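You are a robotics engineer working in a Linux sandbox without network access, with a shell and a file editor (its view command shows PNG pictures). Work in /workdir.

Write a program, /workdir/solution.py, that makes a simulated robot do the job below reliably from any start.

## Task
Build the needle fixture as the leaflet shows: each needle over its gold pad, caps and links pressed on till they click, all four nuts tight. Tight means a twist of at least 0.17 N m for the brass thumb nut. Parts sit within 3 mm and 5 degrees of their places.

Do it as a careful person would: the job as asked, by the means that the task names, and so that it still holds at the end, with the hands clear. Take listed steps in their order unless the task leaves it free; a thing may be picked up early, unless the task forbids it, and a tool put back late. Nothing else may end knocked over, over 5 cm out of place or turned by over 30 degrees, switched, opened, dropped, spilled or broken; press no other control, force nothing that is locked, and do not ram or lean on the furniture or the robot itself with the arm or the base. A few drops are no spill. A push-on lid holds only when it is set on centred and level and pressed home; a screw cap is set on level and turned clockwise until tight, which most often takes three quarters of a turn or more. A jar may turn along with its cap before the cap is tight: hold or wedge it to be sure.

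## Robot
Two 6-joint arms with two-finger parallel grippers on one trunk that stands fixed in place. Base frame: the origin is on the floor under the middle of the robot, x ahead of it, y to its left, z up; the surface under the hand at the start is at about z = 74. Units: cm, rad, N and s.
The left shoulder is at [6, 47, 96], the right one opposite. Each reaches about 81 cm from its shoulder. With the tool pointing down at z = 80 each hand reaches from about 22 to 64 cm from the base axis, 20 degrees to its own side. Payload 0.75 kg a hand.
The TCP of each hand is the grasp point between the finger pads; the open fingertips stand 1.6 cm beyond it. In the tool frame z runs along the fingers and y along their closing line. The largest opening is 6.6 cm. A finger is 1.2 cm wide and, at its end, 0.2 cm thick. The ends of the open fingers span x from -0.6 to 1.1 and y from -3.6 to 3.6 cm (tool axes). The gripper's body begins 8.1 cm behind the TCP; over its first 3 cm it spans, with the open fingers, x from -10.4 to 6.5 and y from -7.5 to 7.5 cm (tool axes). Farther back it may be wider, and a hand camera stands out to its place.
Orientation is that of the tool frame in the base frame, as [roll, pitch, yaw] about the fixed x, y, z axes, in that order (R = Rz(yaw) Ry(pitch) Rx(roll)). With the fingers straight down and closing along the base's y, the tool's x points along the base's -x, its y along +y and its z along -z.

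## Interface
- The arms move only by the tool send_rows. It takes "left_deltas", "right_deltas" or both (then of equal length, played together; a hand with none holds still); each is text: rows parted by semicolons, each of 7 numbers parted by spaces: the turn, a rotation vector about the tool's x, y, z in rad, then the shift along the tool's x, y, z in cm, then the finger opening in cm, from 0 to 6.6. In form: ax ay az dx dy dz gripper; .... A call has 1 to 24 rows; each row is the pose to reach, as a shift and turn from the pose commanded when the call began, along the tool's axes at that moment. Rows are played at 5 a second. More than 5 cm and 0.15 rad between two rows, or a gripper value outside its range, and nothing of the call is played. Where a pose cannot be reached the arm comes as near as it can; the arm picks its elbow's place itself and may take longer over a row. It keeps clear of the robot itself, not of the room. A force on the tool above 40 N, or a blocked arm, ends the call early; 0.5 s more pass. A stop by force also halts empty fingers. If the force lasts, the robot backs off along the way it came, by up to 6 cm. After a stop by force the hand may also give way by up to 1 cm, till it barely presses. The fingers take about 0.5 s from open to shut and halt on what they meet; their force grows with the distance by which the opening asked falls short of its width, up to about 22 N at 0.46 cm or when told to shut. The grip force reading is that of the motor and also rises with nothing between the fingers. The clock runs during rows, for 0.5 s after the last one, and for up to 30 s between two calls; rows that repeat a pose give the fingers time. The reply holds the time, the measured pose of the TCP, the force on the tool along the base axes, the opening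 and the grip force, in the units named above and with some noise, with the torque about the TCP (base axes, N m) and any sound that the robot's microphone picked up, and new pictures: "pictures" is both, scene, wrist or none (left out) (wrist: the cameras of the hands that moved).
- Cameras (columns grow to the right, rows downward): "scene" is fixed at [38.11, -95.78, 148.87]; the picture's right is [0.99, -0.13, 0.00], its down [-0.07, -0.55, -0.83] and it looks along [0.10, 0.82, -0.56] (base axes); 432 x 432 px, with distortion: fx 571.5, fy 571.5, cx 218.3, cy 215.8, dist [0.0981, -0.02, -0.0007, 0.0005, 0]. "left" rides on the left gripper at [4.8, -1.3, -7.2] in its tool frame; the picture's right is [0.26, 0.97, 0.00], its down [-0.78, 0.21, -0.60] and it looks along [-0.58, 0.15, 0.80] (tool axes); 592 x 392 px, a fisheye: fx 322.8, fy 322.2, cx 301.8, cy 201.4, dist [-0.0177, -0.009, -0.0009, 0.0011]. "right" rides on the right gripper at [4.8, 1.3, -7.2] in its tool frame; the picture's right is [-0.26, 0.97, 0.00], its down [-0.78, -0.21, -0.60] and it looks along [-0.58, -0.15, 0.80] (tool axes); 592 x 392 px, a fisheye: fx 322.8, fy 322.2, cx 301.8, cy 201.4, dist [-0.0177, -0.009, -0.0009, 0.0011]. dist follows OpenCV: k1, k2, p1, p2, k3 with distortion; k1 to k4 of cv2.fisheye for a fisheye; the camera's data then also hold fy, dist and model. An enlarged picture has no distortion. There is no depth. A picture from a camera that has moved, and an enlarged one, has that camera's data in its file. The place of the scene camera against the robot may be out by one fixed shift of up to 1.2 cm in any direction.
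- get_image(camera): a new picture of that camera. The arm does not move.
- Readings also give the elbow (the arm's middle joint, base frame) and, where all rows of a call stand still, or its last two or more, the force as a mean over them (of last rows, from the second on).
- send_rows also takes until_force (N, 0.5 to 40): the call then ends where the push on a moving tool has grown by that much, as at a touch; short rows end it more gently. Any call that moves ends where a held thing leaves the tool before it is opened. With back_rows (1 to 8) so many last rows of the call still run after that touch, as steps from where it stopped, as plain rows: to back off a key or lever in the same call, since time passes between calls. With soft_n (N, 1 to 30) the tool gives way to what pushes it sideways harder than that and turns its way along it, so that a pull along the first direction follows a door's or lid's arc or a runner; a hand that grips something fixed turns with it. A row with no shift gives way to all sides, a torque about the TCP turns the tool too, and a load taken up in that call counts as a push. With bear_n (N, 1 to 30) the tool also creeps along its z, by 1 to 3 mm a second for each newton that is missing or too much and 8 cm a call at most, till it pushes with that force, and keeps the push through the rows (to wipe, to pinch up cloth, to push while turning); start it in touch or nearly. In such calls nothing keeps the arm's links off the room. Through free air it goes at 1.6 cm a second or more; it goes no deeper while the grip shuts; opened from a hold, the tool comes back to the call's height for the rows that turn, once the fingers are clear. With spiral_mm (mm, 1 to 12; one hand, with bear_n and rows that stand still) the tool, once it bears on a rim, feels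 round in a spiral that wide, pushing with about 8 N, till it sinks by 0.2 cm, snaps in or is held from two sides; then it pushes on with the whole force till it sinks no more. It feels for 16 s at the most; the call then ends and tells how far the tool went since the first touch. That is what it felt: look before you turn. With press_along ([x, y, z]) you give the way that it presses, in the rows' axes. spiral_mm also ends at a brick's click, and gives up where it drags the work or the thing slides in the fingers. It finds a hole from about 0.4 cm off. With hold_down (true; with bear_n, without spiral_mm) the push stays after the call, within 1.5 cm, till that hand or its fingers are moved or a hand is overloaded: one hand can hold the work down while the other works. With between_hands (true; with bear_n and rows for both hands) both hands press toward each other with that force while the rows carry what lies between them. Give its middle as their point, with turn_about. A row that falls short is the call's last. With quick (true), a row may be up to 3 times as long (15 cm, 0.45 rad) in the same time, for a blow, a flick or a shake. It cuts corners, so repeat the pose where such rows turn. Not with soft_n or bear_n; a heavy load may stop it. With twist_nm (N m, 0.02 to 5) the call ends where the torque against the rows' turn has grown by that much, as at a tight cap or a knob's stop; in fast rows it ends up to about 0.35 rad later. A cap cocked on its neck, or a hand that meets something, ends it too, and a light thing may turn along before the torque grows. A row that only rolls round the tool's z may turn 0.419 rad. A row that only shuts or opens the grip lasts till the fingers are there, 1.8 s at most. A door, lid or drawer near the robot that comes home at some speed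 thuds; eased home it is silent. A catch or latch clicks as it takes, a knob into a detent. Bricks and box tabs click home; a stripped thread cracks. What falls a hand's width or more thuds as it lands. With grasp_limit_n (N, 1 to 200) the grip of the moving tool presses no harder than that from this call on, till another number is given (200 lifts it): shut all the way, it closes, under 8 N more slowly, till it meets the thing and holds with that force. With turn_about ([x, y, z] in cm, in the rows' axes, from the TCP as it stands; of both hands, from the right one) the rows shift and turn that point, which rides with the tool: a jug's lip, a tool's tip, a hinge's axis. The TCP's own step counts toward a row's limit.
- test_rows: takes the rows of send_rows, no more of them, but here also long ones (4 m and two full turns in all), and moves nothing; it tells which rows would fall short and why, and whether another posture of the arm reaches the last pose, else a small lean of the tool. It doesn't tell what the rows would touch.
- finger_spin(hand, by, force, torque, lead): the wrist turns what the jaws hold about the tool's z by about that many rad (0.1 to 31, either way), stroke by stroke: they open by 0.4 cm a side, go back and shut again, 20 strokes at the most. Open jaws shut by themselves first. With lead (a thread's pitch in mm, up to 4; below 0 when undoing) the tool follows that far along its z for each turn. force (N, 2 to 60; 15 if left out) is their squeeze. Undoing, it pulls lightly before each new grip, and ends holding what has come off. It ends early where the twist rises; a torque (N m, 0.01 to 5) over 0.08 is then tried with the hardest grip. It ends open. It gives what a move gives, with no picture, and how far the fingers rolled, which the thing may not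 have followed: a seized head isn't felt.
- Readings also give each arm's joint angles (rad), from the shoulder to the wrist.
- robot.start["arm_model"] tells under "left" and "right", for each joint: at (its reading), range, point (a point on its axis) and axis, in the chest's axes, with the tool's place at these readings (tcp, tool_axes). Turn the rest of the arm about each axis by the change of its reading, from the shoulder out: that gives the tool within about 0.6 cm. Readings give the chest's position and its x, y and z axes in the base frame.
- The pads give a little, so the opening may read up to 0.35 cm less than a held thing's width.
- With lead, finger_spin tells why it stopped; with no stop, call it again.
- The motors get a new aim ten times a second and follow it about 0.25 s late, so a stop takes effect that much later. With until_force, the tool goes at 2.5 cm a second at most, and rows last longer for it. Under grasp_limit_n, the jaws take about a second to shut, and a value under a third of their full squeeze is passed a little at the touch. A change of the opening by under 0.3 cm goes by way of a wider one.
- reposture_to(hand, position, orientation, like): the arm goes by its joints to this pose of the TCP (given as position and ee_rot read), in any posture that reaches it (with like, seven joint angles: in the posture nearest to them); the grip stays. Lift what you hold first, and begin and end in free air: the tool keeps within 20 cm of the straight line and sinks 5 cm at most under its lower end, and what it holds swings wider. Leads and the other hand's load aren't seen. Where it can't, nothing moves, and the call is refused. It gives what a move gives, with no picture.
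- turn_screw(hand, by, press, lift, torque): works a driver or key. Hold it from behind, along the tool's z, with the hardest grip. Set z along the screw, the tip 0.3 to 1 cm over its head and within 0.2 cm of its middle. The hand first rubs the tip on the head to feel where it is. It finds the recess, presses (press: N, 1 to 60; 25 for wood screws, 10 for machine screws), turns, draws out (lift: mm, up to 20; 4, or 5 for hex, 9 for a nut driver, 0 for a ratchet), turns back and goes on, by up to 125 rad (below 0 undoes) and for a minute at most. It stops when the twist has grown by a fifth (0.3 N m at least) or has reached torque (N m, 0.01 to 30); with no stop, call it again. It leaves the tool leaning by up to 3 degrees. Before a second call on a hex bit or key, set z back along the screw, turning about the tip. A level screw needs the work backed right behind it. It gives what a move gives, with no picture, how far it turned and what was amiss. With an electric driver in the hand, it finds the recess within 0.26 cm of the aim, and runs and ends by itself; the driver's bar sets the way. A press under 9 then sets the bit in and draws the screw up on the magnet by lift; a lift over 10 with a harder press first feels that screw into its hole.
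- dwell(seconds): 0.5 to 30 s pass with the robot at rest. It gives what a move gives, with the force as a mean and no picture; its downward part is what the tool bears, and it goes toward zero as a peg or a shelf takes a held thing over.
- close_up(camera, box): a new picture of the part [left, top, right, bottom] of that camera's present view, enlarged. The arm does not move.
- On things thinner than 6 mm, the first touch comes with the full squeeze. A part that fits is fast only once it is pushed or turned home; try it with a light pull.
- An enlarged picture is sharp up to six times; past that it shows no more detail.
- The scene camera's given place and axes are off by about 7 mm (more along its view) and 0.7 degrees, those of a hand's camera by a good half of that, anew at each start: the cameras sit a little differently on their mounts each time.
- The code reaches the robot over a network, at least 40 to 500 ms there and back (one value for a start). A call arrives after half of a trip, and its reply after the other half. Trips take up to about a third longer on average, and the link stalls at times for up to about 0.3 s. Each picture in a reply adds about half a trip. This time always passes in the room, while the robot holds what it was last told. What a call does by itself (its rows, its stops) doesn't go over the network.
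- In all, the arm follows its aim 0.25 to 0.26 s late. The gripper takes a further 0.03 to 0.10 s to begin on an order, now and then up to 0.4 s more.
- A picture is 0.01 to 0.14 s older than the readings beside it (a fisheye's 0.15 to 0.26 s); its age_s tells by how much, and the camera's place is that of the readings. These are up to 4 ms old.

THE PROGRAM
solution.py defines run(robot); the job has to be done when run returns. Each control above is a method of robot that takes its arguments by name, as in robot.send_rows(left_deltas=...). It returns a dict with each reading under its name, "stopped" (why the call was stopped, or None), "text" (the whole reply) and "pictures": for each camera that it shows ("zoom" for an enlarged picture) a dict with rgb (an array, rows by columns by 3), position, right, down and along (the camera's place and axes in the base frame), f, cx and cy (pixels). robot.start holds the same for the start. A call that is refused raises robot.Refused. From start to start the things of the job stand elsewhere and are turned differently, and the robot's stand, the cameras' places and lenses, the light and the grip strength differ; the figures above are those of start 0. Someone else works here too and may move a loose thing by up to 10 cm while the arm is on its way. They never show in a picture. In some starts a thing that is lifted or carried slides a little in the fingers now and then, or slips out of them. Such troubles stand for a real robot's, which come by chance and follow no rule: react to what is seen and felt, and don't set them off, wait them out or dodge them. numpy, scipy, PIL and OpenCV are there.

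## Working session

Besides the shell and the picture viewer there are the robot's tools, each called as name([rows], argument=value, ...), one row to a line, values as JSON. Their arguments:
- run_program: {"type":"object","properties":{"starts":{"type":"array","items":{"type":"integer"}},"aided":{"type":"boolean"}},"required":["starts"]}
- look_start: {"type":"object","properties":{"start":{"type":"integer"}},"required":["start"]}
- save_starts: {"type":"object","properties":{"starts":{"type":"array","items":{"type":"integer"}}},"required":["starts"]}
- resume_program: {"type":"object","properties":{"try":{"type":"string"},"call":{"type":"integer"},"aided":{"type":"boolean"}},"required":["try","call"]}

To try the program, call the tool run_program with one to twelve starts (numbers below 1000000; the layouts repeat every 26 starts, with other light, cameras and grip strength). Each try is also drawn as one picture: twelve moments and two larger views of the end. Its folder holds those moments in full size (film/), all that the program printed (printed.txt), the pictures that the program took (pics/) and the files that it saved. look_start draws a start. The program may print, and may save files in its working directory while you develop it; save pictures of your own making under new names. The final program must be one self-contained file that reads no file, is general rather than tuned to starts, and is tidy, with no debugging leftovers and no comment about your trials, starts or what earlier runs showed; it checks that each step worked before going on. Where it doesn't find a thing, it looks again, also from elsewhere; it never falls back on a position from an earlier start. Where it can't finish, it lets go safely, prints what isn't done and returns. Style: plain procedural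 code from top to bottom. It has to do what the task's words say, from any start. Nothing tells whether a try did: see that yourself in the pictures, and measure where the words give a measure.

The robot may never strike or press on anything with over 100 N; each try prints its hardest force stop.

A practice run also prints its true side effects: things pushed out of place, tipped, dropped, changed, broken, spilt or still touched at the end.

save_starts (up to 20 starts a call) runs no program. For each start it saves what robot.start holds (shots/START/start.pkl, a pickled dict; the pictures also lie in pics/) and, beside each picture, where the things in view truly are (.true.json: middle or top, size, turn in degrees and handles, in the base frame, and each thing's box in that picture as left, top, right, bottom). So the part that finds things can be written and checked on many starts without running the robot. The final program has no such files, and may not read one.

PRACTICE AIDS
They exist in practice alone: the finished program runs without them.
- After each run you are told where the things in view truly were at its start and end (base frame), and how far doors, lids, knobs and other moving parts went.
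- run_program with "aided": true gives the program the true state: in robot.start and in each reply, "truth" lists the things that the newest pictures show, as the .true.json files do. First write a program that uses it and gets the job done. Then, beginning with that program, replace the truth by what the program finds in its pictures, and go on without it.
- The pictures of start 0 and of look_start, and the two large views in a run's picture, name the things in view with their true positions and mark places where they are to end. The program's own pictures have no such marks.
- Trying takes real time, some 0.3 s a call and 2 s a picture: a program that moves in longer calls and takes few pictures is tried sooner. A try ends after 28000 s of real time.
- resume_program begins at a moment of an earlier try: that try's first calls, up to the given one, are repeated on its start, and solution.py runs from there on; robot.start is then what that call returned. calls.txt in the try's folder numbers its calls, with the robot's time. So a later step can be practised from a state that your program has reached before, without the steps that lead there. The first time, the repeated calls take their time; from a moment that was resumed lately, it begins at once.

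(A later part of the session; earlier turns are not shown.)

```bash
cd /workdir; ls; ls src dev runs | head -120; wc -l src/*
```

```text
__pycache__
dev
pics
runs
shots
solution.py
src
start0
dev:
a1.py
a10.py
a11.py
a12.py
a13.py
a14.py
a2.py
a3.py
a4.py
a5.py
a6.py
a7.py
a8.py
a9.py
ba1.pkl
ba2.pkl
build.sh
common.py
dims.py
e1.py
e10.py
e11.py
e12.py
e13.py
e14.py
e2.py
e3.py
e4.py
e5.py
e6.py
e7.py
e8.py
e9.py
hook.py
kin.pkl
lay.py
lib0.py
m1.py
off.py
p1.py
p2.py
p3.py
s1.py
s2.py
s3.py
sol.py
t1.py
t2.py
t3.py
t4.py
t5.py
t6.py
t7.py
t8.py
t9.py
vis.py
x1.py

runs:
002_start0
003_start0
004_start0
005_start0
006_start17
007_start17
008_start12
008_start17
009_start12
009_start17
009_start3
010_start0
010_start11
010_start3
011_start1
011_start2
011_start7
012_start0
012_start4
012_start9
013_start0
013_start4
013_start9
014_start13
014_start17
014_start2
014_start5
014_start7
014_start8
015_start17
016_start17
017_start17
017_start43

src:
00_head.py
03_parts.py
04_steps.py
05_dots.py
10_geom.py
20_arm.py
30_camera.py
40_calibrate.py
45_start.py
50_shapes.py
55_map.py
57_stock.py
60_plan.py
70_carry.py
75_fit.py
80_drag.py
90_run.py
    56 src/00_head.py
    39 src/03_parts.py
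    37 src/04_steps.py
    19 src/05_dots.py
    86 src/10_geom.py
   188 src/20_arm.py
   138 src/30_camera.py
   164 src/40_calibrate.py
   144 src/45_start.py
   322 src/50_shapes.py
    87 src/55_map.py
   151 src/57_stock.py
   191 src/60_plan.py
   166 src/70_carry.py
   193 src/75_fit.py
   103 src/80_drag.py
    83 src/90_run.py
  2167 total
```

```bash
cd /workdir; cat src/00_head.py src/03_parts.py src/04_steps.py
```

```text
"""Builds the needle fixture.  Lengths are in cm and angles in rad."""
from functools import cache
from itertools import product

import cv2
import numpy as np
from numpy.linalg import inv
from scipy import fft
from scipy.spatial import cKDTree
from scipy.spatial.transform import Rotation

# The arms.
JOINTS = [0, 1, 3, 4, 5, 6]
OPEN = 6.6
TIP_IN_TOOL = (0.3, 0.0, 1.6)
LAG_LOW = np.array([-2.5, -0.66, -13.0, -3.0, -4.0, -2.5]) / 1000
LAG_HIGH = np.array([2.5, -0.1, -3.0, 3.0, 3.0, 2.5]) / 1000
ERROR_SPREAD = np.array([0.015, 0.01, 0.02, 0.05, 0.05, 0.05, 0.7, 0.7, 0.7, 0.006, 0.006, 0.006,
                         0.7, 0.7, 0.4, 0.006, 0.006, 0.003, 0.004, 0.006, 0.006])
ARM_NOISE = np.repeat([0.02, 0.001], 3)
# One finger, from the middle of its tip's inner edge: its outline, and solids that hold it.
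FINGER_OUTLINE = [[0.495, 0.018, 0.018], [-0.495, 0.0, -0.018], [0.486, 0.175, 0.049],
                  [1.123, 1.51, -3.1], [-1.601, 0.307, -3.1]]
FINGER_HULLS = [
    [[0.5, 0, 0], [-0.5, 0, 0], [0.5, 0.18, 0.05], [-0.5, 0.18, 0.05], [1.35, 0.4, -4.2], [1.35, 2.0, -4.2],
     [-2.0, 0.4, -4.2], [-2.0, 2.0, -4.2]],
    [[1.5, 0.4, -4.2], [1.5, 3.0, -4.2], [-2.0, 0.4, -4.2], [-2.0, 3.0, -4.2], [2.0, 0.4, -7.5], [2.0, 3.0, -7.5],
     [-3.0, 0.6, -7.5], [-3.0, 3.0, -7.5]],
]
# Points on the gripper's body and its camera.
HAND_BODY = [[x, y * side, z] for side in (-1, 1) for x, y, z in (
    (-7, 2, -9.7), (-3, 7.5, -9.7), (2.5, 7.5, -9.7), (0, 4, -9.0), (6.5, 2.8, -8.5), (3.5, 2.8, -7.3), (0, 7.5, -12.7))]

# The pictures: the least slope of an edge, and the merits from which a part is likely and sure.
EDGE_SLOPE = 0.6
LIKELY = 0.52
SURE = 0.66

# The bench and the base.
TABLE = 74.0
PLATE_TOP = TABLE + 1.1
PLATE_HALF = np.array([7.5, 10.0])
CARRY = TABLE + 10
# Distance, angle ahead of the fingers, lean, turn and roll of the views that measure an arm.
CALIBRATION_VIEWS = [(34, 0.55, 0.1, 0.0, 0.0), (28, 0.5, 0.15, -0.6, 0.2), (25, 0.3, 0.5, -0.3, -0.2),
                     (30, 0.15, 0.6, 0.2, 0.1), (26, 0.5, 0.1, 0.5, -0.2), (38, 0.75, -0.1, 0.2, 0.0),
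                     (25, 0.6, 0.0, -0.1, 0.0), (30, 0.4, 0.3, 0.4, 0.0), (30, 0.4, 0.3, -0.4, 0.0),
                     (34, 0.3, 0.5, 0.0, 0.0)]
# Places round the base over which the table is searched.
SURVEY = [(-6, 14), (8, 14), (8, 27), (-6, 27), (-20, 27), (-20, 14),
          (-20, 0), (-20, -14), (-20, -27), (-6, -27), (8, -27), (8, -14), (-6, -14)]
# The map of the table: its corner, its size in cells, and the heights at which it tells what is solid.
MAP_LOW = np.array([18.0, -62.0])
MAP_SIZE = (280, 496)
CELL = 0.25
LEVELS = np.arange(1.0, 15.0)

# The parts.  A solid is (x, y, bottom, top, radius) or (x, y, bottom, top, half along x, half along y);
# a mark is an outline on one: (x, y, z, radius) or (x, y, z, half along x, half along y).
# "period" is the turn about z after which a part looks the same; "rests" are (roll, pitch, height) as it may lie.
QUARTER = np.pi / 2
SHAPES = {
    "nest": {"colour": "blue", "count": 1, "period": np.pi, "rests": [(0, 0, 0)],
             "solids": [(0, 0, 0, 1.24, 4.75, 2.83), (5.6, 0, 0, 1.24, 0.935), (-5.6, 0, 0, 1.24, 0.935)],
             "marks": [(0, 0, 1.24, 4.35, 2.5), (5.6, 0, 1.24, 0.33), (-5.6, 0, 1.24, 0.33)]},
    "board": {"colour": "red", "count": 1, "period": 2 * np.pi, "rests": [(0, 0, 0)],
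              "solids": [(0, 0, 0, 0.16, 4.3, 2.39), (0, -0.9, 0.16, 1.64, 1.09, 0.735)],
              "marks": [(x, 1.6, 0.17, 0.295) for x in (-3, -1, 1, 3)]},
    "cap": {"colour": "white", "count": 2, "period": 0, "rests": [(0, 0, 0), (0, 1.05, 0), (0, np.pi, 0)],
            "solids": [(0, 0, 0, 0.25, 1.6), (0, 0, 0.25, 1.68, 0.785)], "marks": []},
    "pillar": {"colour": "steel", "count": 4, "period": 0, "rests": [(0, 0, 0), (0, QUARTER, 0)],
               "solids": [(0, 0, 0, 2.4, 0.79)], "marks": [(0, 0, 2.4, 0.35), (0, 0, 0, 0.35)]},
    "nut": {"colour": "brass", "count": 4, "period": 0, "rests": [(0, 0, 0), (0, QUARTER, 0), (0, np.pi, 0)],
            "solids": [(0, 0, 0.82, 1.85, 1.19), (0, 0, 0, 0.82, 0.82)],
            "marks": [(0, 0, 1.93, 1.07), (0, 0, 1.93, 0.335), (0, 0, 0, 0.335)]},
}
for COLOUR in ("red", "black"):
    SHAPES[COLOUR + " link"] = {
        "colour": COLOUR, "count": 1, "period": np.pi, "rests": [(0, 0, 0), (QUARTER, 0, 0), (np.pi, 0, 0)], "marks": [],
        "solids": [(0, 0, 1.15, 3.08, 1.46, 0.46), (0.95, 0, 0, 1.15, 0.2), (-0.95, 0, 0, 1.15, 0.2)]}
for COLOUR, LENGTH in (("red", 8.1), ("yellow", 7.02), ("green", 7.02), ("black", 8.1)):
    SHAPES[COLOUR + " arm"] = {
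        "colour": COLOUR, "count": 1, "period": 2 * np.pi,
        "rests": [(0, -0.16, 0), (0, 0, 0.9), (QUARTER, 0.07, 0), (0, -0.55, 0)],
        "solids": [(0, 0, 0, 0.89, 0.895), ((LENGTH + 0.85) / 2, 0, 0.02, 0.86, (LENGTH - 0.85) / 2, 0.285),
                   (LENGTH - 0.28, 0, -1.19, 0.02, 0.05)],
        "marks": [(0, 0, 0.89, 0.34), (0, 0, 0, 0.34)]}
# Ranges of log(red / green), log(blue / green) and log(brightness) for each colour.
COLOURS = {
    "red": [(0.4, 3), (-0.15, 0.6), (3, 6)], "yellow": [(-0.05, 0.35), (-2, -0.3), (3.5, 6)],
    "brass": [(-0.05, 0.4), (-2, -0.25), (3.5, 6)], "green": [(-2, -0.35), (-0.8, -0.08), (3, 6)],
    "blue": [(-0.7, -0.2), (0.1, 0.7), (4.4, 6)], "black": [(-0.25, 0.1), (-0.1, 0.3), (0, 4.7)],
    "white": [(-0.15, 0.08), (-0.08, 0.15), (5.0, 6)], "steel": [(-0.25, 0.1), (-0.1, 0.3), (4.0, 6)],
}
RANDOM = np.random.default_rng(0)

# The base, in its own axes, from the top of its plate.
STUDS = [(5.2, y) for y in (7.2, 2.4, -2.4, -7.2)]
PINS = [(-3, y) for y in (5.6, -5.6)]
SOCKETS = [(-6.2, y) for y in (8.75, 6.85, -6.85, -8.75)]
ARM_YAWS = [np.arctan2(pad - y, -1.4 - x) for (x, y), pad in zip(STUDS, (3, 1, -1, -3))]
BASE = {"solids": [(0, 0, -1.1, 0, *PLATE_HALF)] + [(*at, 0, 4.0, 0.3) for at in STUDS] + [(*at, 0, 2.2, 0.3) for at in PINS]
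        + [(*at, 0, 1.15, 0.55) for at in SOCKETS]
        + [(x + 3 * np.cos(yaw), y + 3 * np.sin(yaw), 0, 3.25, 0.75) for (x, y), yaw in zip(STUDS, ARM_YAWS)]}
# The leaflet's steps: a part, its x, y, z and yaw on the base, and how far over that it first touches.
STEPS = ([("nest", (-3, 0, 0, QUARTER), 2.2), ("board", (-3, 0, 1.0, -QUARTER), 0.25)]
         + [("cap", (*at, 1.24, 0), 1.0) for at in PINS]
         + [("red link", (-6.2, 7.8, 0, QUARTER), 1.15), ("black link", (-6.2, -7.8, 0, QUARTER), 1.15)]
         + [("pillar", (*at, 0, 0), 4.0) for at in STUDS]
         + [(colour + " arm", (*at, 2.4, yaw), 1.6)
            for colour, at, yaw in zip(("red", "yellow", "green", "black"), STUDS, ARM_YAWS)]
         + [("nut", (*at, 3.3, 0), 0.7) for at in STUDS])
NUT_TWIST = 0.26

# Ways to hold a part: where the pads touch, where the fingertips then are (across and past that), the widths along
# y and z there, the hand's headings, its largest lean, its rolls, and a cost; from 5 on the part can't be fitted so.
ROUND = np.arange(24) * np.pi / 12
ALONG = np.array([0, np.pi])
GRIPS = {
    "nest": [((x, 0, 0.75), (0, 0.45), (5.66, 0), ALONG, 0.8, [0], abs(x) / 4) for x in (0, -2.4, 2.4)],
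    "board": [((0, -0.9, 1.1), (0, 0.5), (1.47, 0), ALONG, 0.9, [0], 0),
              ((0, -0.9, 1.1), (0, 0.5), (2.18, 0), ALONG + QUARTER, 0.9, [0], 0.5)],
    "cap": [((0, 0, 1.15), (0, 0.45), (1.57, 0), ROUND, 0.9, [0], 0)],
    "pillar": [((0, 0, 1.7), (0, 0.6), (1.58, 0), ROUND, 2.5, [0], 0)],
    "nut": [((0, 0, 1.3), (0.33, 1.0), (2.38, 0), ROUND, 0, [0], 0), ((0, 0, 1.35), (0, 0.6), (2.38, 0), ROUND, 3.2, [0], 5)],
    "link": [((0, 0, 2.4), (0, 0.5), (0.92, 0), ALONG, 0.9, [0], 0),
             ((0, 0, 2.2), (0, 0.4), (2.92, 0), ALONG + QUARTER, 3.2, [0], 1)],
    "arm": [((0, 0, 0.55), (0, 0.3), (1.79, 0), np.pi + np.array([0, -0.4, 0.4]), 0.9, [0], 0),
            ((0, 0, 0.55), (0, 0.3), (1.79, 0), [0, -0.4, 0.4], 0.9, [0], 5)]
    + [((x, 0, 0.44), (0, 0.3), (0.57, 0.84), ALONG, 0.9, np.arange(-15, 17) * np.pi / 16, 5) for x in (2.2, 4.5)],
    "socket": [((0, 0, 0.7), (0, 0.4), (1.1, 0), ROUND, 0.9, [0], 0)],
}
```

```bash
cd /workdir; cat src/05_dots.py src/10_geom.py src/20_arm.py src/30_camera.py
```

```text
# Solder dots printed on the base, in hundredths of a cm from its middle.
DOTS = np.reshape([
    -689, 462, -615, -29, -600, -382, -572, 622, -565, 133, -556, 20, -545, -93, -532, 502, -515,
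    -110, -512, 50, -482, -11, -473, -237, -472, -544, -466, 940, -465, -344, -435, 48, -422, -695,
    -416, 62, -406, -455, -390, -572, -378, 778, -357, -866, -342, -4, -336, -800, -333, 382, -329,
    121, -328, -354, -326, -456, -319, -375, -304, -839, -304, -623, -298, 792, -295, -28, -255,
    703, -245, 26, -231, 538, -219, -186, -213, -940, -205, -396, -204, 410, -199, 435, -198, -252,
    -197, -732, -185, 304, -162, -364, -152, -137, -152, -567, -138, 844, -122, -550, -113, 59,
    -110, -909, -95, -464, -87, 850, -81, 132, -63, 6, -49, -297, -46, -940, -33, 27, -15, 93, -15,
    -819, 4, -610, 20, -640, 43, -719, 45, -611, 54, 247, 78, -238, 82, 118, 85, 200, 87, 292, 87,
    -480, 88, 775, 115, 332, 116, 622, 121, -793, 127, -554, 127, -408, 128, -281, 131, -453, 139,
    230, 145, 586, 153, -371, 157, -107, 178, 372, 182, 310, 187, -584, 202, -354, 261, -441, 274,
    -906, 281, 409, 321, -747, 333, 732, 335, 476, 335, -210, 336, 142, 337, -37, 354, 419, 382,
    -197, 392, 556, 403, 895, 409, -719, 411, -400, 413, -750, 415, 303, 418, -98, 420, 589, 422,
    63, 454, -394, 466, -596, 467, -533, 481, 706, 483, -757, 483, 532, 534, -628, 545, 877, 551,
    -20, 569, -638, 574, -299, 591, 306, 596, 551, 599, 448, 605, -529, 619, 388, 622, 548, 648,
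    592, 652, 801, 674, 941,
], (-1, 2)) / 100
DOTS = np.c_[DOTS, np.zeros(len(DOTS))]


# ---------------------------------------------------------------- geometry

def rot(vector):
    return cv2.Rodrigues(np.asarray(vector, float))[0]


def rot_z(angle):
    return rot([0, 0, angle])


def rot_vector(R):
    return Rotation.from_matrix(R).as_rotvec()


def frame(p=(0, 0, 0), R=None):
    T = np.eye(4)
    T[:3, 3] = p
    if R is not None:
        T[:3, :3] = R
    return T


def flat_frame(x, y, z, yaw=0.0):
    return frame((x, y, z), rot_z(yaw))


def step_frame(x):
    """The frame that shifts by x[:3] and turns by x[3:6]."""
    return frame(x[:3], rot(x[3:6]))


def frame_step(T):
    return np.r_[T[:3, 3], rot_vector(T[:3, :3])]


def shifted(T, shift):
    return frame(T[:3, 3] + shift, T[:3, :3])


def raised(T, height):
    return shifted(T, np.array([0, 0, height]))


def apply(T, points):
    return np.asarray(points, float) @ T[:3, :3].T + T[:3, 3]


def yaw_of(T):
    return np.arctan2(T[1, 0], T[0, 0])


def lean_of(T):
    return np.arccos(np.clip(T[2, 2], -1, 1))


def wrap(angle):
    return (angle + np.pi) % (2 * np.pi) - np.pi


def squared_up(R):
    u, _, v = np.linalg.svd(np.asarray(R, float))
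    return u @ v


def blend(A, B, t):
    turn = rot_vector(A[:3, :3].T @ B[:3, :3])
    return frame(A[:3, 3] + t * (B[:3, 3] - A[:3, 3]), A[:3, :3] @ rot(t * turn))


def hand_frame(tip, yaw=0.0, lean=0.0):
    """Fingertips at tip, pointing down and leaning forward along the heading yaw."""
    return frame(tip, rot_z(yaw) @ rot([0, -lean, 0]) @ np.diag([-1.0, 1.0, -1.0]))


def solve(residual, x, scale, rounds=4, step=1e-5):
    """Least squares on residual(x) = (misses, priors), trusting misses over scale less; gives x and its information."""
    x = np.array(x, float)
    for _ in range(rounds):
        misses, priors = residual(x)
        r = np.r_[misses, priors]
        weight = np.r_[1 / np.sqrt(1 + (misses / scale) ** 2), np.ones(len(priors))]
        J = np.array([(np.concatenate(residual(x + step * e)) - r) * weight / step for e in np.eye(len(x))]).T
        x = x - np.linalg.lstsq(J, r * weight, rcond=None)[0]
    return x, J.T @ J


# ---------------------------------------------------------------- arm model

def new_arm(robot, side):
    start = robot.start
    model = start["arm_model"][side]
    chest = np.array(start["chest position"], float)
    axes = np.array(model["axis"], float)[JOINTS]
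    tool = frame(np.array(model["tcp"]) + chest, squared_up(np.transpose(model["tool_axes"])))
    picture = start["pictures"][side]
    arm = {
        "side": side, "sign": 1 if side == "left" else -1,
        "zero": np.array(model["at"])[JOINTS], "range": np.array(model["range"])[JOINTS],
        "points": np.array(model["point"])[JOINTS] + chest,
        "axes": axes / np.linalg.norm(axes, axis=1, keepdims=True),
        "tool": tool, "aim": tool, "q": np.array(model["at"])[JOINTS], "grip": OPEN,
        "lens": {key: picture[key] for key in ("f", "fy", "cx", "cy", "dist", "model")},
        "size": picture["rgb"].shape[1::-1],
        "mounts": [inv(tool) @ picture_frame(picture)],
        "errors": np.zeros(len(ERROR_SPREAD)), "sights": [],
        "width": OPEN, "held": None, "adrift": True, "clicked": False,
    }
    arm["mount"] = arm["mounts"][0]
    arm["tip"] = inv(arm["mount"]) @ frame(TIP_IN_TOOL)
    return arm


def picture_frame(picture):
    axes = np.transpose([picture["right"], picture["down"], picture["along"]])
    return frame(picture["position"], squared_up(axes))


def forward(arm, q):
    """The tool's frame as the motors read it, and its Jacobian."""
    R, t = np.eye(3), np.zeros(3)
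    axes, points = np.empty((6, 3)), np.empty((6, 3))
    for j, turn in enumerate(q - arm["zero"]):
        axis, point = arm["axes"][j], arm["points"][j]
        axes[j], points[j] = R @ axis, R @ point + t
        Q = rot(axis * turn)
        t, R = t + R @ (point - Q @ point), R @ Q
    T = frame(t, R) @ arm["tool"]
    return T, np.r_[np.cross(axes, T[:3, 3] - points).T, axes.T]


def true_camera(arm, q, errors=None):
    """The camera's true frame: joint offsets, sag, the camera's mount and the arm's foot."""
    e = arm["errors"] if errors is None else errors
    T, J = forward(arm, q + e[:6])
    sag = J @ (np.r_[0, e[17:21], 0] * J[2] / 30)
    T = frame(T[:3, 3] + sag[:3], rot(sag[3:]) @ T[:3, :3])
    lean = rot([e[15], e[16], 0])
    shoulder = arm["points"][1]
    return frame(shoulder - lean @ shoulder + e[12:15], lean) @ T @ step_frame(e[6:12]) @ arm["mount"]


def true_tip(arm, q=None):
    """The frame midway between the fingertips, with the tool's axes."""
    return true_camera(arm, arm["q"] if q is None else q) @ arm["tip"]


def rough_joints(arm, tips):
    """Joint readings, elbow up, for any number of fingertip frames, from the lengths of the links."""
    e = arm["errors"]
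    tools = tips @ inv(step_frame(e[6:12]) @ arm["mount"] @ arm["tip"])
    shoulder, elbow, wrist = arm["points"][[1, 2, 4]]
    upper, fore, hand = np.linalg.norm([elbow - shoulder, wrist - elbow, arm["tool"][:3, 3] - wrist], axis=1)
    x, y, z = np.moveaxis(tools[..., :3, 3] - tools[..., :3, 2] * hand - shoulder - e[12:15], -1, 0)
    span = np.sqrt(x * x + y * y + z * z)
    bend = np.arccos(np.clip((span ** 2 - upper ** 2 - fore ** 2) / (2 * upper * fore), -1, 1))
    tilt = np.arccos(z / span) - np.arctan2(fore * np.sin(bend), upper + fore * np.cos(bend))
    offset = np.arccos((elbow - shoulder)[2] / upper) - arm["zero"][1]
    heading = np.arctan2(y, x)
    side = np.stack([-np.sin(heading), np.cos(heading), 0 * x], axis=-1)
    sine = np.sin(tilt + bend)
    along = np.stack([sine * np.cos(heading), sine * np.sin(heading), np.cos(tilt + bend)], axis=-1)
    along, side, up = [(v[..., None] * tools[..., :3, :3]).sum(axis=-2) for v in (along, side, np.cross(along, side))]
    return np.stack([heading * arm["axes"][0, 2], tilt - offset, bend + offset,
                     arm["sign"] * np.arctan2(-side[..., 2], -up[..., 2]), np.arccos(np.clip(along[..., 2], -1, 1)),
                     arm["sign"] * np.arctan2(-along[..., 1], -along[..., 0])], axis=-1) - e[:6]


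def read_joints(arm, T, q):
    """Joint angles near q at which the motors read the tool frame T."""
    for _ in range(3):
        T0, J = forward(arm, q)
        q = q + np.linalg.solve(J, np.r_[T[:3, 3] - T0[:3, 3], rot_vector(T[:3, :3] @ T0[:3, :3].T)])
    return q


def joints_for(arm, tip, near=None):
    """Joint readings that truly put the fingertips at the frame tip, or None."""
    q = rough_joints(arm, tip) if near is None else near
    for _ in range(12 if margin_of(arm, q) > -0.3 else 0):
        T = true_tip(arm, q)
        tool, J = forward(arm, q)
        turn = rot_vector(tip[:3, :3] @ T[:3, :3].T)
        shift = tip[:3, 3] - T[:3, 3] - np.cross(turn, T[:3, 3] - tool[:3, 3])
        change = np.linalg.lstsq(J, np.r_[shift, turn], rcond=None)[0]
        q = q + change * min(1.0, 0.3 / (np.abs(change).max() + 1e-9))
        if np.abs(change).max() < 1e-4:
            return q
    return None


def margin_of(arm, q):
    """How far the joints are from their stops and from a straight elbow or wrist, in rad."""
    if q is None:
        return -1.0
    low = np.maximum(arm["range"][:, 0] + 0.08, [-9, -9, 0.55, -1.9, 0.3, -9])
    high = np.minimum(arm["range"][:, 1] - [0, 0.01, 0, 0, 0.05, 0.08], [9, 9, 9, 1.9, 9, 9])
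    return np.minimum(q - low, high - q).min(axis=-1)


# ---------------------------------------------------------------- moving

def take_reply(arm, reply):
    side = arm["side"]
    tool = frame(reply[side + "_position"], Rotation.from_euler("xyz", reply[side + "_ee_rot"]).as_matrix())
    q = np.array(reply[side + "_joint angles"])[JOINTS]
    T, J = forward(arm, q)
    miss = np.r_[tool[:3, 3] - T[:3, 3], rot_vector(tool[:3, :3] @ T[:3, :3].T), np.zeros(6)]
    weight = np.repeat([100, 1500, 1000, 1000], 3)
    arm["q"] = q + np.linalg.lstsq(np.r_[J, np.eye(6)] * weight[:, None], miss * weight, rcond=None)[0]
    arm["width"] = reply[side + "_grip_width"]
    arm["clicked"] |= "snap" in reply["text"] or "click" in reply["text"]
    arm["reply"] = reply  #D
    if reply["stopped"]:
        arm.update(aim=tool, adrift=True)


def lead(arm, q, way):
    """The command that makes the joints pass q against friction; way runs from -1 to 1 for each."""
    lag = (LAG_LOW + LAG_HIGH) / 2 + way * (LAG_HIGH - LAG_LOW) / 2
    lag[1] *= abs(forward(arm, q)[1][2, 1])
    return q + lag


def send(robot, arm, steps, grips, **options):
    """Sends rows of a shift and a turn each; gives the reason if the call stopped early."""
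    rows = [np.r_[step[3:].round(3), step[:3].round(2), round(float(grip), 2)] for step, grip in zip(steps, grips)]
    text = ";".join(" ".join("%.3f" % value for value in row) for row in rows)
    reply = robot.send_rows(**{arm["side"] + "_deltas": text}, pictures="none", **options)
    arm["aim"] = arm["aim"] @ frame(rows[-1][3:6], rot(rows[-1][:3]))
    arm["grip"] = rows[-1][6]
    take_reply(arm, reply)
    return reply["stopped"]


def play(robot, arm, commands, grip=None):
    """Sends joint commands; grip is one opening or one for each of them."""
    grips = np.broadcast_to(arm["grip"] if grip is None else grip, len(commands))
    for first in range(0, len(commands), 24):
        steps = [frame_step(inv(arm["aim"]) @ forward(arm, q)[0]) for q in commands[first:first + 24]]
        stopped = send(robot, arm, steps, grips[first:])
        if stopped:
            raise RuntimeError(stopped)


def take_command(robot, arm, q):
    """Commands a pose outright, so that the rows that follow start from a known one."""
    T = forward(arm, lead(arm, q, 0))[0]
    angles = Rotation.from_matrix(T[:3, :3]).as_euler("xyz")
    reply = robot.reposture_to(hand=arm["side"], position=T[:3, 3].tolist(), orientation=angles.tolist(),
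                               like=np.insert(q, 2, 0).tolist())
    arm.update(aim=T, adrift=False)
    take_reply(arm, reply)


def commands_along(arm, path, stride, swing=0.13):
    """Rows through the joint path, no longer than stride (cm) and swing (rad)."""
    out = []
    for a, b in zip(path, path[1:]):
        frames = [forward(arm, a + (b - a) * t)[0] for t in np.linspace(0, 1, 5)]
        steps = np.array([frame_step(inv(A) @ B) for A, B in zip(frames, frames[1:])])
        shift, turn = np.linalg.norm(steps[:, :3], axis=1).max(), np.linalg.norm(steps[:, 3:], axis=1).max()
        count = int(np.ceil(max(4 * shift / stride, 4 * turn / swing, 1e-6)))
        way = np.clip((b - a) / 0.002, -1, 1)
        out += [lead(arm, a + (b - a) * (i + 1) / count, way) for i in range(count)]
    return out


def follow(robot, arm, path, stride=4.0, grip=None):
    """Moves from where the arm is through the joint path, and eases off at its end."""
    commands = commands_along(arm, [arm["q"]] + list(path), stride)
    eased = (commands[-1] + lead(arm, path[-1], 0)) / 2
    play(robot, arm, commands + [commands[-1], eased], grip)


# ---------------------------------------------------------------- pictures

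def project(view, points):
    """Pixels of points given in the frame in which view["frame"] is the camera."""
    T = view["frame"]
    X = (np.atleast_2d(points) - T[:3, 3]) @ T[:3, :3]
    if view.get("model") == "fisheye":
        radius = np.hypot(X[:, 0], X[:, 1]) + 1e-9
        angle = np.arctan2(radius, X[:, 2])
        bent = np.polyval(np.r_[view["dist"][::-1], 1], np.minimum(angle, 1.3) ** 2) * angle
        plane = X[:, :2] * (bent / radius)[:, None]
    else:
        plane = X[:, :2] / np.maximum(X[:, 2:], 1e-3)
    return plane * [view["f"], view.get("fy", view["f"])] + [view["cx"], view["cy"]]


def seen_from(view, T):
    return dict(view, frame=T)


def inside(view, pixels, border=4):
    height, width = view["rgb"].shape[:2]
    return (pixels.min(axis=-1) > border) & (pixels[..., 0] < width - border) & (pixels[..., 1] < height - border)


def sample(image, pixels):
    pixels = np.clip(pixels, -1e4, 1e4).astype(np.float32)
    return cv2.remap(image, pixels[..., 0], pixels[..., 1], cv2.INTER_LINEAR, borderMode=cv2.BORDER_REPLICATE)


def look(robot, arm, points=None, least=50):
    """A picture from the hand's camera, enlarged to hold the given points."""
    if points is None:
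        picture = robot.get_image(camera=arm["side"])["pictures"][arm["side"]]
    else:
        pixels = project(dict(arm["lens"], frame=true_camera(arm, arm["q"])), points)
        size = np.array(arm["size"])
        pixels = np.clip(pixels, 0, size)
        half = np.clip(np.ptp(pixels, axis=0).max() / 2, least, size.min() / 2 - 1)
        middle = np.clip((pixels.min(axis=0) + pixels.max(axis=0)) / 2, half, size - half)
        box = np.r_[middle - half, middle + half].round().astype(int).tolist()
        picture = robot.close_up(camera=arm["side"], box=box)["pictures"]["zoom"]
    read = picture_frame(picture)
    if len(arm["mounts"]) < 8:
        arm["mounts"].append(inv(forward(arm, arm["q"])[0]) @ read)
        arm["mount"] = frame(np.median([T[:3, 3] for T in arm["mounts"]], axis=0),
                             squared_up(sum(T[:3, :3] for T in arm["mounts"])))
    arm["q"] = read_joints(arm, read @ inv(arm["mount"]), arm["q"])
    return new_view(picture, arm, true_camera(arm, arm["q"]))


def new_view(picture, arm, camera):
    view = {key: picture[key] for key in ("rgb", "f", "fy", "cx", "cy", "dist", "model") if key in picture}
    view.update(read=picture_frame(picture), q=arm["q"], frame=camera, tip=arm["tip"], width=arm["width"])
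    view["clear"] = clear_of_fingers(view)
    return view


def finger_points(points, side, width):
    return np.array(points) * [1, side, 1] + [0, side * width / 2, 0]


def clear_of_fingers(view):
    """For each pixel, the angle to the nearest finger or border of the picture."""
    mask = np.zeros(view["rgb"].shape[:2], np.uint8)
    own = seen_from(view, inv(view["tip"]))
    for side in (-1, 1):
        for hull in FINGER_HULLS:
            corners = finger_points(hull, side, view["width"])
            cloud = corners[:, None] + np.linspace(0, 1, 6)[:, None, None, None] * (corners - corners[:, None])
            pixels = np.clip(project(own, cloud.reshape(-1, 3)), -4000, 4000)
            cv2.fillConvexPoly(mask, cv2.convexHull(pixels.astype(np.int32)), 1)
    mask[[0, -1]] = mask[:, [0, -1]] = 1
    return cv2.distanceTransform(1 - mask, cv2.DIST_L2, 3) / view["f"]


def shown(view, pixels, margin=0.012):
    return sample(view["clear"], pixels if pixels.ndim == 3 else pixels[None]).reshape(pixels.shape[:-1]) > margin


def softened(view, blur):
    return cv2.GaussianBlur(view["rgb"].astype(np.float32), (0, 0), blur)


def cut_out(view, centre, radius, scale):
    """The view turned to centre and cut to radius around it, at scale pixels a cm."""
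    eye = view["frame"][:3, 3]
    distance = np.linalg.norm(centre - eye)
    along = (centre - eye) / distance
    down = np.cross(along, view["frame"][:3, 0])
    down /= np.linalg.norm(down)
    half = int(radius * scale)
    cut = {"frame": frame(eye, np.c_[np.cross(down, along), down, along]), "f": scale * distance, "cx": half, "cy": half}
    v, u = np.mgrid[-half:half + 1, -half:half + 1] / scale
    pixels = project(view, apply(cut["frame"], np.c_[u.ravel(), v.ravel(), np.full(u.size, distance)]))
    pixels = pixels.reshape(u.shape + (2,))
    shrink = np.linalg.norm(pixels[half, half + 1] - pixels[half, half])
    cut["rgb"] = sample(softened(view, 0.3 + 0.4 * shrink), pixels)
    cut["clear"] = sample(view["clear"], pixels)
    cut["clear"][[0, -1]] = cut["clear"][:, [0, -1]] = 0
    return dict(cut, smooth=softened(cut, 0.7), least=view.get("least", 0.8))


def from_above(view, low, high, z, scale):
    """The picture laid on the level plane at z; rows run along x and columns along y."""
    x, y = np.meshgrid(np.arange(low[0], high[0], 1 / scale), np.arange(low[1], high[1], 1 / scale), indexing="ij")
    pixels = project(view, np.c_[x.ravel(), y.ravel(), np.full(x.size, z)]).reshape(x.shape + (2,))
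    return sample(view["rgb"], pixels), pixels


def line(a, b, spacing=0.15, trim=0.06):
    """Points along an edge, each with its direction."""
    a, b = np.array(a, float), np.array(b, float)
    length = np.linalg.norm(b - a)
    t = np.linspace(trim / length, 1 - trim / length, max(2, int(length / spacing)))[:, None]
    return np.c_[a + (b - a) * t, np.tile((b - a) / length, (len(t), 1))]


def find_edges(view, edges, reach):
    """For each model point, the best edge in the picture within reach pixels across it."""
    pixels = project(view, edges[:, :3])
    along = project(view, edges[:, :3] + 0.01 * edges[:, 3:]) - pixels
    along /= np.linalg.norm(along, axis=1, keepdims=True) + 1e-12
    across = np.c_[-along[:, 1], along[:, 0]]
    offsets = np.arange(-reach - 2, reach + 2.1, 0.5)
    spots = pixels[:, None] + offsets[:, None] * across[:, None]
    profile = sum(sample(view["smooth"], spots + k * along[:, None]) for k in (-1.5, 0, 1.5)) / 3
    slope = np.linalg.norm(profile[:, 4:] - profile[:, :-4], axis=2) / np.sqrt(40 + profile[:, 2:-2].mean(axis=2))
    offsets, middle = offsets[3:-3], slope[:, 1:-1]
    peak = (middle >= slope[:, 2:]) & (middle > slope[:, :-2])
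    best = (np.sqrt(middle) * peak * np.exp(-0.5 * (offsets / reach) ** 2)).argmax(axis=1)
    rows = np.arange(len(best))
    before, top, after = slope[rows, best], slope[rows, best + 1], slope[rows, best + 2]
    offset = offsets[best] + 0.25 * (after - before) / (2 * top - before - after + 1e-6) * peak[rows, best]
    found = peak[rows, best] & (top > EDGE_SLOPE) & inside(view, pixels)
    return pixels + offset[:, None] * across, across, found
```

```bash
cd /workdir; cat src/40_calibrate.py src/45_start.py
```

```text
# ---------------------------------------------------------------- the base as a measure

def find_dots(view, scale=30):
    """Bright dots on the blue plate, for a view whose frame is given in the base's axes."""
    low, high = -PLATE_HALF - 1.5, PLATE_HALF + 1.5
    image, pixels = from_above(view, low, high, 0, scale)
    light = image[..., 0] * np.float32(0.6) + image[..., 1] * np.float32(0.4)
    blob = cv2.GaussianBlur(light, (0, 0), 1.5) - cv2.GaussianBlur(light, (0, 0), 3.5)
    light = cv2.GaussianBlur(light, (0, 0), 1.2)
    ring = cv2.circle(np.zeros((13, 13), np.uint8), (6, 6), 6, 1, 1)
    ground = cv2.medianBlur(image, 15).astype(int)
    dot = ((blob == cv2.dilate(blob, np.ones((5, 5)))) & (blob > 2) & (light - cv2.dilate(light, ring) > 6)
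           & (ground[..., 2] > ground[..., 0] + 15) & inside(view, pixels))
    i, j = np.nonzero(dot[1:-1, 1:-1])
    i, j = i + 1, j + 1
    di = (blob[i + 1, j] - blob[i - 1, j]) / (4 * blob[i, j] - 2 * blob[i + 1, j] - 2 * blob[i - 1, j] + 1e-6)
    dj = (blob[i, j + 1] - blob[i, j - 1]) / (4 * blob[i, j] - 2 * blob[i, j + 1] - 2 * blob[i, j - 1] + 1e-6)
    points = np.c_[low[0] + (i + di) / scale, low[1] + (j + dj) / scale, np.zeros(len(i))]
    return points, project(view, points)


def match_dots(points, slack, turns, scales):
    """The pairs of seen and printed dots that most agree on one shift."""
    best = (np.zeros(0, int), np.zeros(0, int))
    middle = points.mean(axis=0)
    for turn in turns:
        for scale in scales:
            shifts = (DOTS[None] - (scale * (points - middle) @ rot_z(turn).T + middle)[:, None])[..., :2]
            i, j = np.nonzero(np.abs(shifts).max(axis=2) < slack)
            if len(i) <= len(best[0]):
                continue
            tree = cKDTree(shifts[i, j])
            agree = tree.query_ball_point(tree.data[tree.query_ball_point(tree.data, 0.13, return_length=True).argmax()], 0.16)
            if len(agree) > len(best[0]):
                best = (i[agree], j[agree])
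    return best


def sight_plate(view, plate, rough=False):
    """The camera's frame in the base's axes, measured from the dots, with its information; or None."""
    prior = T = inv(plate) @ view["frame"]
    spread = np.repeat([2.0, 0.08] if rough else [0.5, 0.01], 3)
    points, pixels = find_dots(seen_from(view, T))
    if len(points) < 6:
        return None
    if rough:
        i, j = match_dots(points, 3.0, np.radians(np.arange(-9, 9.1, 1.5)), (0.92, 0.96, 1.0, 1.04, 1.08))
    else:
        i, j = match_dots(points, 0.7, np.radians([0, -1, 1]), (1.0,))
    for tolerance in (0.3, 0.2, 0.12, 0.08) if rough else (0.15, 0.08):
        if len(i) < 6:
            return None

        def miss(x):
            moved = T @ step_frame(x)
            error = project(seen_from(view, moved), DOTS[j]) - pixels[i]
            return error.ravel() / 0.3, frame_step(inv(prior) @ moved) / spread

        x, information = solve(miss, np.zeros(6), 30 * tolerance, rounds=5)
        T = T @ step_frame(x)
        points, pixels = find_dots(seen_from(view, T)) if rough else (points, pixels)
        if not len(points):
            return None
        gaps = np.linalg.norm(project(seen_from(view, T), DOTS)[None] - pixels[:, None], axis=2)
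        size = view["f"] / np.linalg.norm(points - T[:3, 3], axis=1)
        i = np.nonzero(gaps.min(axis=1) < tolerance * size)[0]
        j = gaps.argmin(axis=1)[i]
    if len(i) < (18 if rough else 7):
        return None
    return {"frame": T, "information": information, "count": len(i), "read": view["read"], "q": view["q"]}


def refit(bench, arm, move_plate):
    """Fits the arm's errors, and the base's place if asked, to all the arm's sights of the base."""
    plate = bench["plate"]
    sights = arm["sights"][:12] + arm["sights"][12:][-12:]
    joints = [read_joints(arm, s["read"] @ inv(arm["mount"]), s["q"]) for s in sights]
    weights = [np.linalg.cholesky(inv(inv(s["information"]) + np.diag(ARM_NOISE ** 2))).T for s in sights]
    count = len(ERROR_SPREAD)

    def placed(x):
        return plate @ flat_frame(x[count], x[count + 1], 0, x[count + 2])

    def miss(x):
        parts = []
        for sight, q, weight in zip(sights, joints, weights):
            where = placed(x) if sight["plate"] is plate else sight["plate"]
            parts.append(weight @ frame_step(inv(where @ sight["frame"]) @ true_camera(arm, q, x[:count])))
        return np.concatenate(parts), np.r_[x[:count] / ERROR_SPREAD, x[count:] / (3.0 if move_plate else 1e-4)]

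    x, _ = solve(miss, np.r_[arm["errors"], 0, 0, 0], 8.0, rounds=4 if len(sights) < 5 else 2)
    arm["errors"] = x[:count]
    plate[:] = placed(x)


def find_plate(views):
    """The base's rough frame: the place and turn at which a plate covers the most blue."""
    low, high, scale = np.array([20, -50]), np.array([85, 50]), 2
    blue = 0
    for view in views:
        image, pixels = from_above(view, low, high, PLATE_TOP, scale)
        r, g, b = image.astype(int).transpose(2, 0, 1)
        blue = blue + shown(view, pixels) * np.where((b > 1.6 * r + 10) & (b > 1.15 * g), 1.0, -0.4)
    blue = np.clip(blue, -0.4, 1).astype(np.float32)
    best = (0.3, None)
    for yaw in np.radians(np.arange(-88, 90, 4)):
        x, y = np.mgrid[-30:31, -30:31] / scale
        local = np.abs(np.stack([x, y], axis=2) @ rot_z(yaw)[:2, :2])
        within = (local < PLATE_HALF).all(axis=2)
        rim = (local < PLATE_HALF + 1.5).all(axis=2) & ~within
        score = cv2.filter2D(blue, -1, ((within * 1.0 - rim) / within.sum()).astype(np.float32))
        if score.max() > best[0]:
            i, j = np.unravel_index(score.argmax(), score.shape)
            best = (score.max(), flat_frame(low[0] + i / scale, low[1] + j / scale, PLATE_TOP, yaw))
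    return best[1]


def plate_corners(plate, extra=0.0, z=0.0):
    x, y = PLATE_HALF + extra
    return apply(plate, [[x, y, z], [-x, y, z], [-x, -y, z], [x, -y, z]])


# ---------------------------------------------------------------- the fingers as a measure

def measure_fingers(arm, view):
    """Finds the fingertips' frame against the camera from the outline of the open fingers."""
    view = dict(view, smooth=softened(view, 0.8))
    edges = []
    for side in (-1, 1):
        near, far, outer, back, front = finger_points(FINGER_OUTLINE, side, view["width"])
        edges += [line(near, far, 0.06), line(outer, (outer + back) / 2, 0.08), line(far, front, 0.12)]
    edges = np.concatenate(edges)
    nominal = inv(frame(TIP_IN_TOOL)) @ arm["mount"]
    dark = cv2.GaussianBlur(np.log(view["smooth"].mean(axis=2) + 10), (0, 0), 3.0)
    centres = np.array([finger_points([[0, 0.3, -1.0]], np.sign(e[1]), view["width"])[0] for e in edges])

    def contrast(shift):
        own = seen_from(view, shifted(nominal, shift))
        pixels = project(own, edges[:, :3])
        along = project(own, edges[:, :3] + 0.01 * edges[:, 3:]) - pixels
        across = along[:, ::-1] * [-1, 1] / np.linalg.norm(along, axis=1, keepdims=True)
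        across *= np.sign(((pixels - project(own, centres)) * across).sum(axis=1))[:, None]
        sides = sample(dark, np.array([pixels + 5 * across, pixels - 5 * across]))
        return np.clip(sides[0] - sides[1], -0.7, 0.7).mean()

    grid = np.mgrid[-1.2:1.3:0.2, -1.0:1.1:0.2, -1.5:1.6:0.25].reshape(3, -1).T
    T = shifted(nominal, max(grid, key=contrast))
    for reach in (14, 8, 4, 2):
        pixels, across, found = find_edges(seen_from(view, T), edges, reach)

        def miss(x):
            moved = step_frame(x) @ T
            error = ((project(seen_from(view, moved), edges[found, :3]) - pixels[found]) * across[found]).sum(axis=1)
            off = np.r_[moved[:3, 3] - nominal[:3, 3], rot_vector(moved[:3, :3] @ nominal[:3, :3].T)]
            return error, off / np.repeat([0.6, 0.005], 3)

        x, _ = solve(miss, np.zeros(6), reach / 4)
        share = (np.abs(miss(x)[0]) < 1.0).sum() / len(edges)
        T = step_frame(x) @ T
    if share > 0.6:
        arm["tip"] = inv(T)
    return share > 0.6


# ---------------------------------------------------------------- getting about

def heading_to(arm, point):
    offset = np.asarray(point)[:2] - arm["points"][1, :2]
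    return np.arctan2(offset[1], offset[0])


def reach_to(arm, point):
    return np.linalg.norm(np.asarray(point)[:2] - arm["points"][1, :2])


def viewpoint(arm, target, distance, ahead, lean=0.0, turn=0.0, roll=0.0):
    """The fingertips' frame from which the camera sees target so far off, at an angle ahead of the fingers."""
    hand = hand_frame((0, 0, 0), heading_to(arm, target) + turn, lean) @ frame(R=rot([roll, 0, 0]))
    camera = inv(arm["tip"])[:3, 3]
    way = np.array([-np.sin(ahead), -camera[1] / 10, np.cos(ahead)])
    return shifted(hand, target - hand[:3, :3] @ (camera + distance * way))


def straight_path(arm, q, tip):
    """Joint angles along the straight line from where q puts the fingertips to the frame tip."""
    start, path = true_tip(arm, q), []
    step = frame_step(inv(start) @ tip)
    count = int(max(np.linalg.norm(step[:3]) / 2.5, np.linalg.norm(step[3:]) / 0.2)) + 1
    for t in np.linspace(0, 1, count + 1)[1:]:
        q = joints_for(arm, blend(start, tip, t), q)
        if margin_of(arm, q) < -0.25:
            raise RuntimeError("out of the %s arm's reach" % arm["side"])
        path.append(q)
    return path


def glide(robot, arm, tip, stride=2.5, grip=None):
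    follow(robot, arm, straight_path(arm, arm["q"], tip), stride, grip)


def lifted(tip):
    return raised(tip, max(0.0, CARRY - tip[2, 3]))


def move_over(robot, arm, tip, grip=None):
    """Goes up, across and down to tip."""
    path = straight_path(arm, arm["q"], lifted(true_tip(arm)))
    if arm["adrift"]:
        follow(robot, arm, path)
        take_command(robot, arm, arm["q"])
        path = [arm["q"]]
    ends = [path[-1], joints_for(arm, lifted(tip))]
    if ends[1] is None:
        raise RuntimeError("out of the %s arm's reach" % arm["side"])
    for t in np.linspace(0, 1, int(np.abs(ends[1] - ends[0]).max() / 0.5) + 2)[1:-1]:
        q = ends[0] + t * (ends[1] - ends[0])
        higher = joints_for(arm, lifted(true_tip(arm, q)), q)
        path.append(higher if margin_of(arm, higher) > 0 else q)
    follow(robot, arm, path + [ends[1]] + straight_path(arm, ends[1], tip), 4.0, grip)


def home_of(arm):
    place = np.array([28, 38 * arm["sign"], 98])
    return hand_frame(place, heading_to(arm, place))


def send_home(robot, arms):
    for arm in arms:
        if np.linalg.norm((true_tip(arm) - home_of(arm))[:3, 3]) > 5:
            move_over(robot, arm, home_of(arm))


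def call_on(robot, bench, arm):
    """Gets the other arm out of this one's way."""
    send_home(robot, [other for other in bench["arms"] if other is not arm])
    return arm


def nearest_arm(bench, point):
    return min(bench["arms"], key=lambda arm: reach_to(arm, point))


def view_from(robot, arm, target, distance, ahead, lean=0.0, turn=0.0, roll=0.0):
    """Takes the camera to a viewpoint, leaning further if it is out of reach."""
    for more in np.radians([0, 8, 16, 24, 32, 40, 48]):
        tip = viewpoint(arm, target, distance, ahead, lean + more, turn, roll)
        tip = lifted(tip)
        if margin_of(arm, joints_for(arm, tip)) > 0.02:
            move_over(robot, arm, tip, OPEN)
            return True
    return False


# ---------------------------------------------------------------- finding the base, and each arm's errors

def start_view(robot, arm):
    picture = robot.start["pictures"][arm["side"]]
    return new_view(picture, arm, picture_frame(picture))


def add_sight(bench, arm, view, rough=False):
    sight = sight_plate(view, bench["plate"], rough)
    if sight is not None:
        arm["sights"].append(dict(sight, plate=bench["plate"]))
    return sight


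def locate_base(robot, bench, arm, guess):
    """Finds the base near guess by its colour and then by its dots."""
    for distance, lean, turn in ((36, 0.0, 0.0), (32, 0.3, -0.4), (40, 0.2, 0.4)):
        if not view_from(robot, arm, guess, distance, 0.55, lean, turn):
            continue
        plate = find_plate([look(robot, arm)])
        if plate is None:
            continue
        guess = plate[:3, 3]
        view = look(robot, arm, plate_corners(plate))
        for turn in np.radians([0, 15, -15, 180, 90, -90]):
            sight = sight_plate(view, plate @ frame(R=rot_z(turn)), rough=True)
            if sight is not None:
                seen = view["frame"] @ inv(sight["frame"])
                bench["plate"] = flat_frame(seen[0, 3], seen[1, 3], PLATE_TOP, yaw_of(seen))
                arm["sights"].append(dict(sight, plate=bench["plate"]))
                refit(bench, arm, True)
                return True
    return False


def calibrate(robot, bench, arm, move_plate, count):
    """Looks at the base from several sides and fits the arm's errors to what is seen; gives the views that counted."""
    views = []
    for pose in CALIBRATION_VIEWS:
        if len(views) < count and view_from(robot, arm, bench["plate"][:3, 3], *pose):
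            view = look(robot, arm, plate_corners(bench["plate"], -1.0))
            if add_sight(bench, arm, view, rough=len(arm["sights"]) < 3) or add_sight(bench, arm, view, rough=True):
                views.append(view)
                refit(bench, arm, move_plate)
    return views


def look_down(robot, arm, target, turn=0.0):
    """A wide picture of the table round target, or None if the arm can't get over it."""
    if not view_from(robot, arm, np.r_[target[:2], TABLE], 34, 0.33, 0.0, turn):
        return None
    camera = inv(arm["tip"])[:3, 3]
    return dict(look(robot, arm, apply(true_tip(arm), [camera + [-0.4, -0.13, 1]]), least=140), target=target)
```

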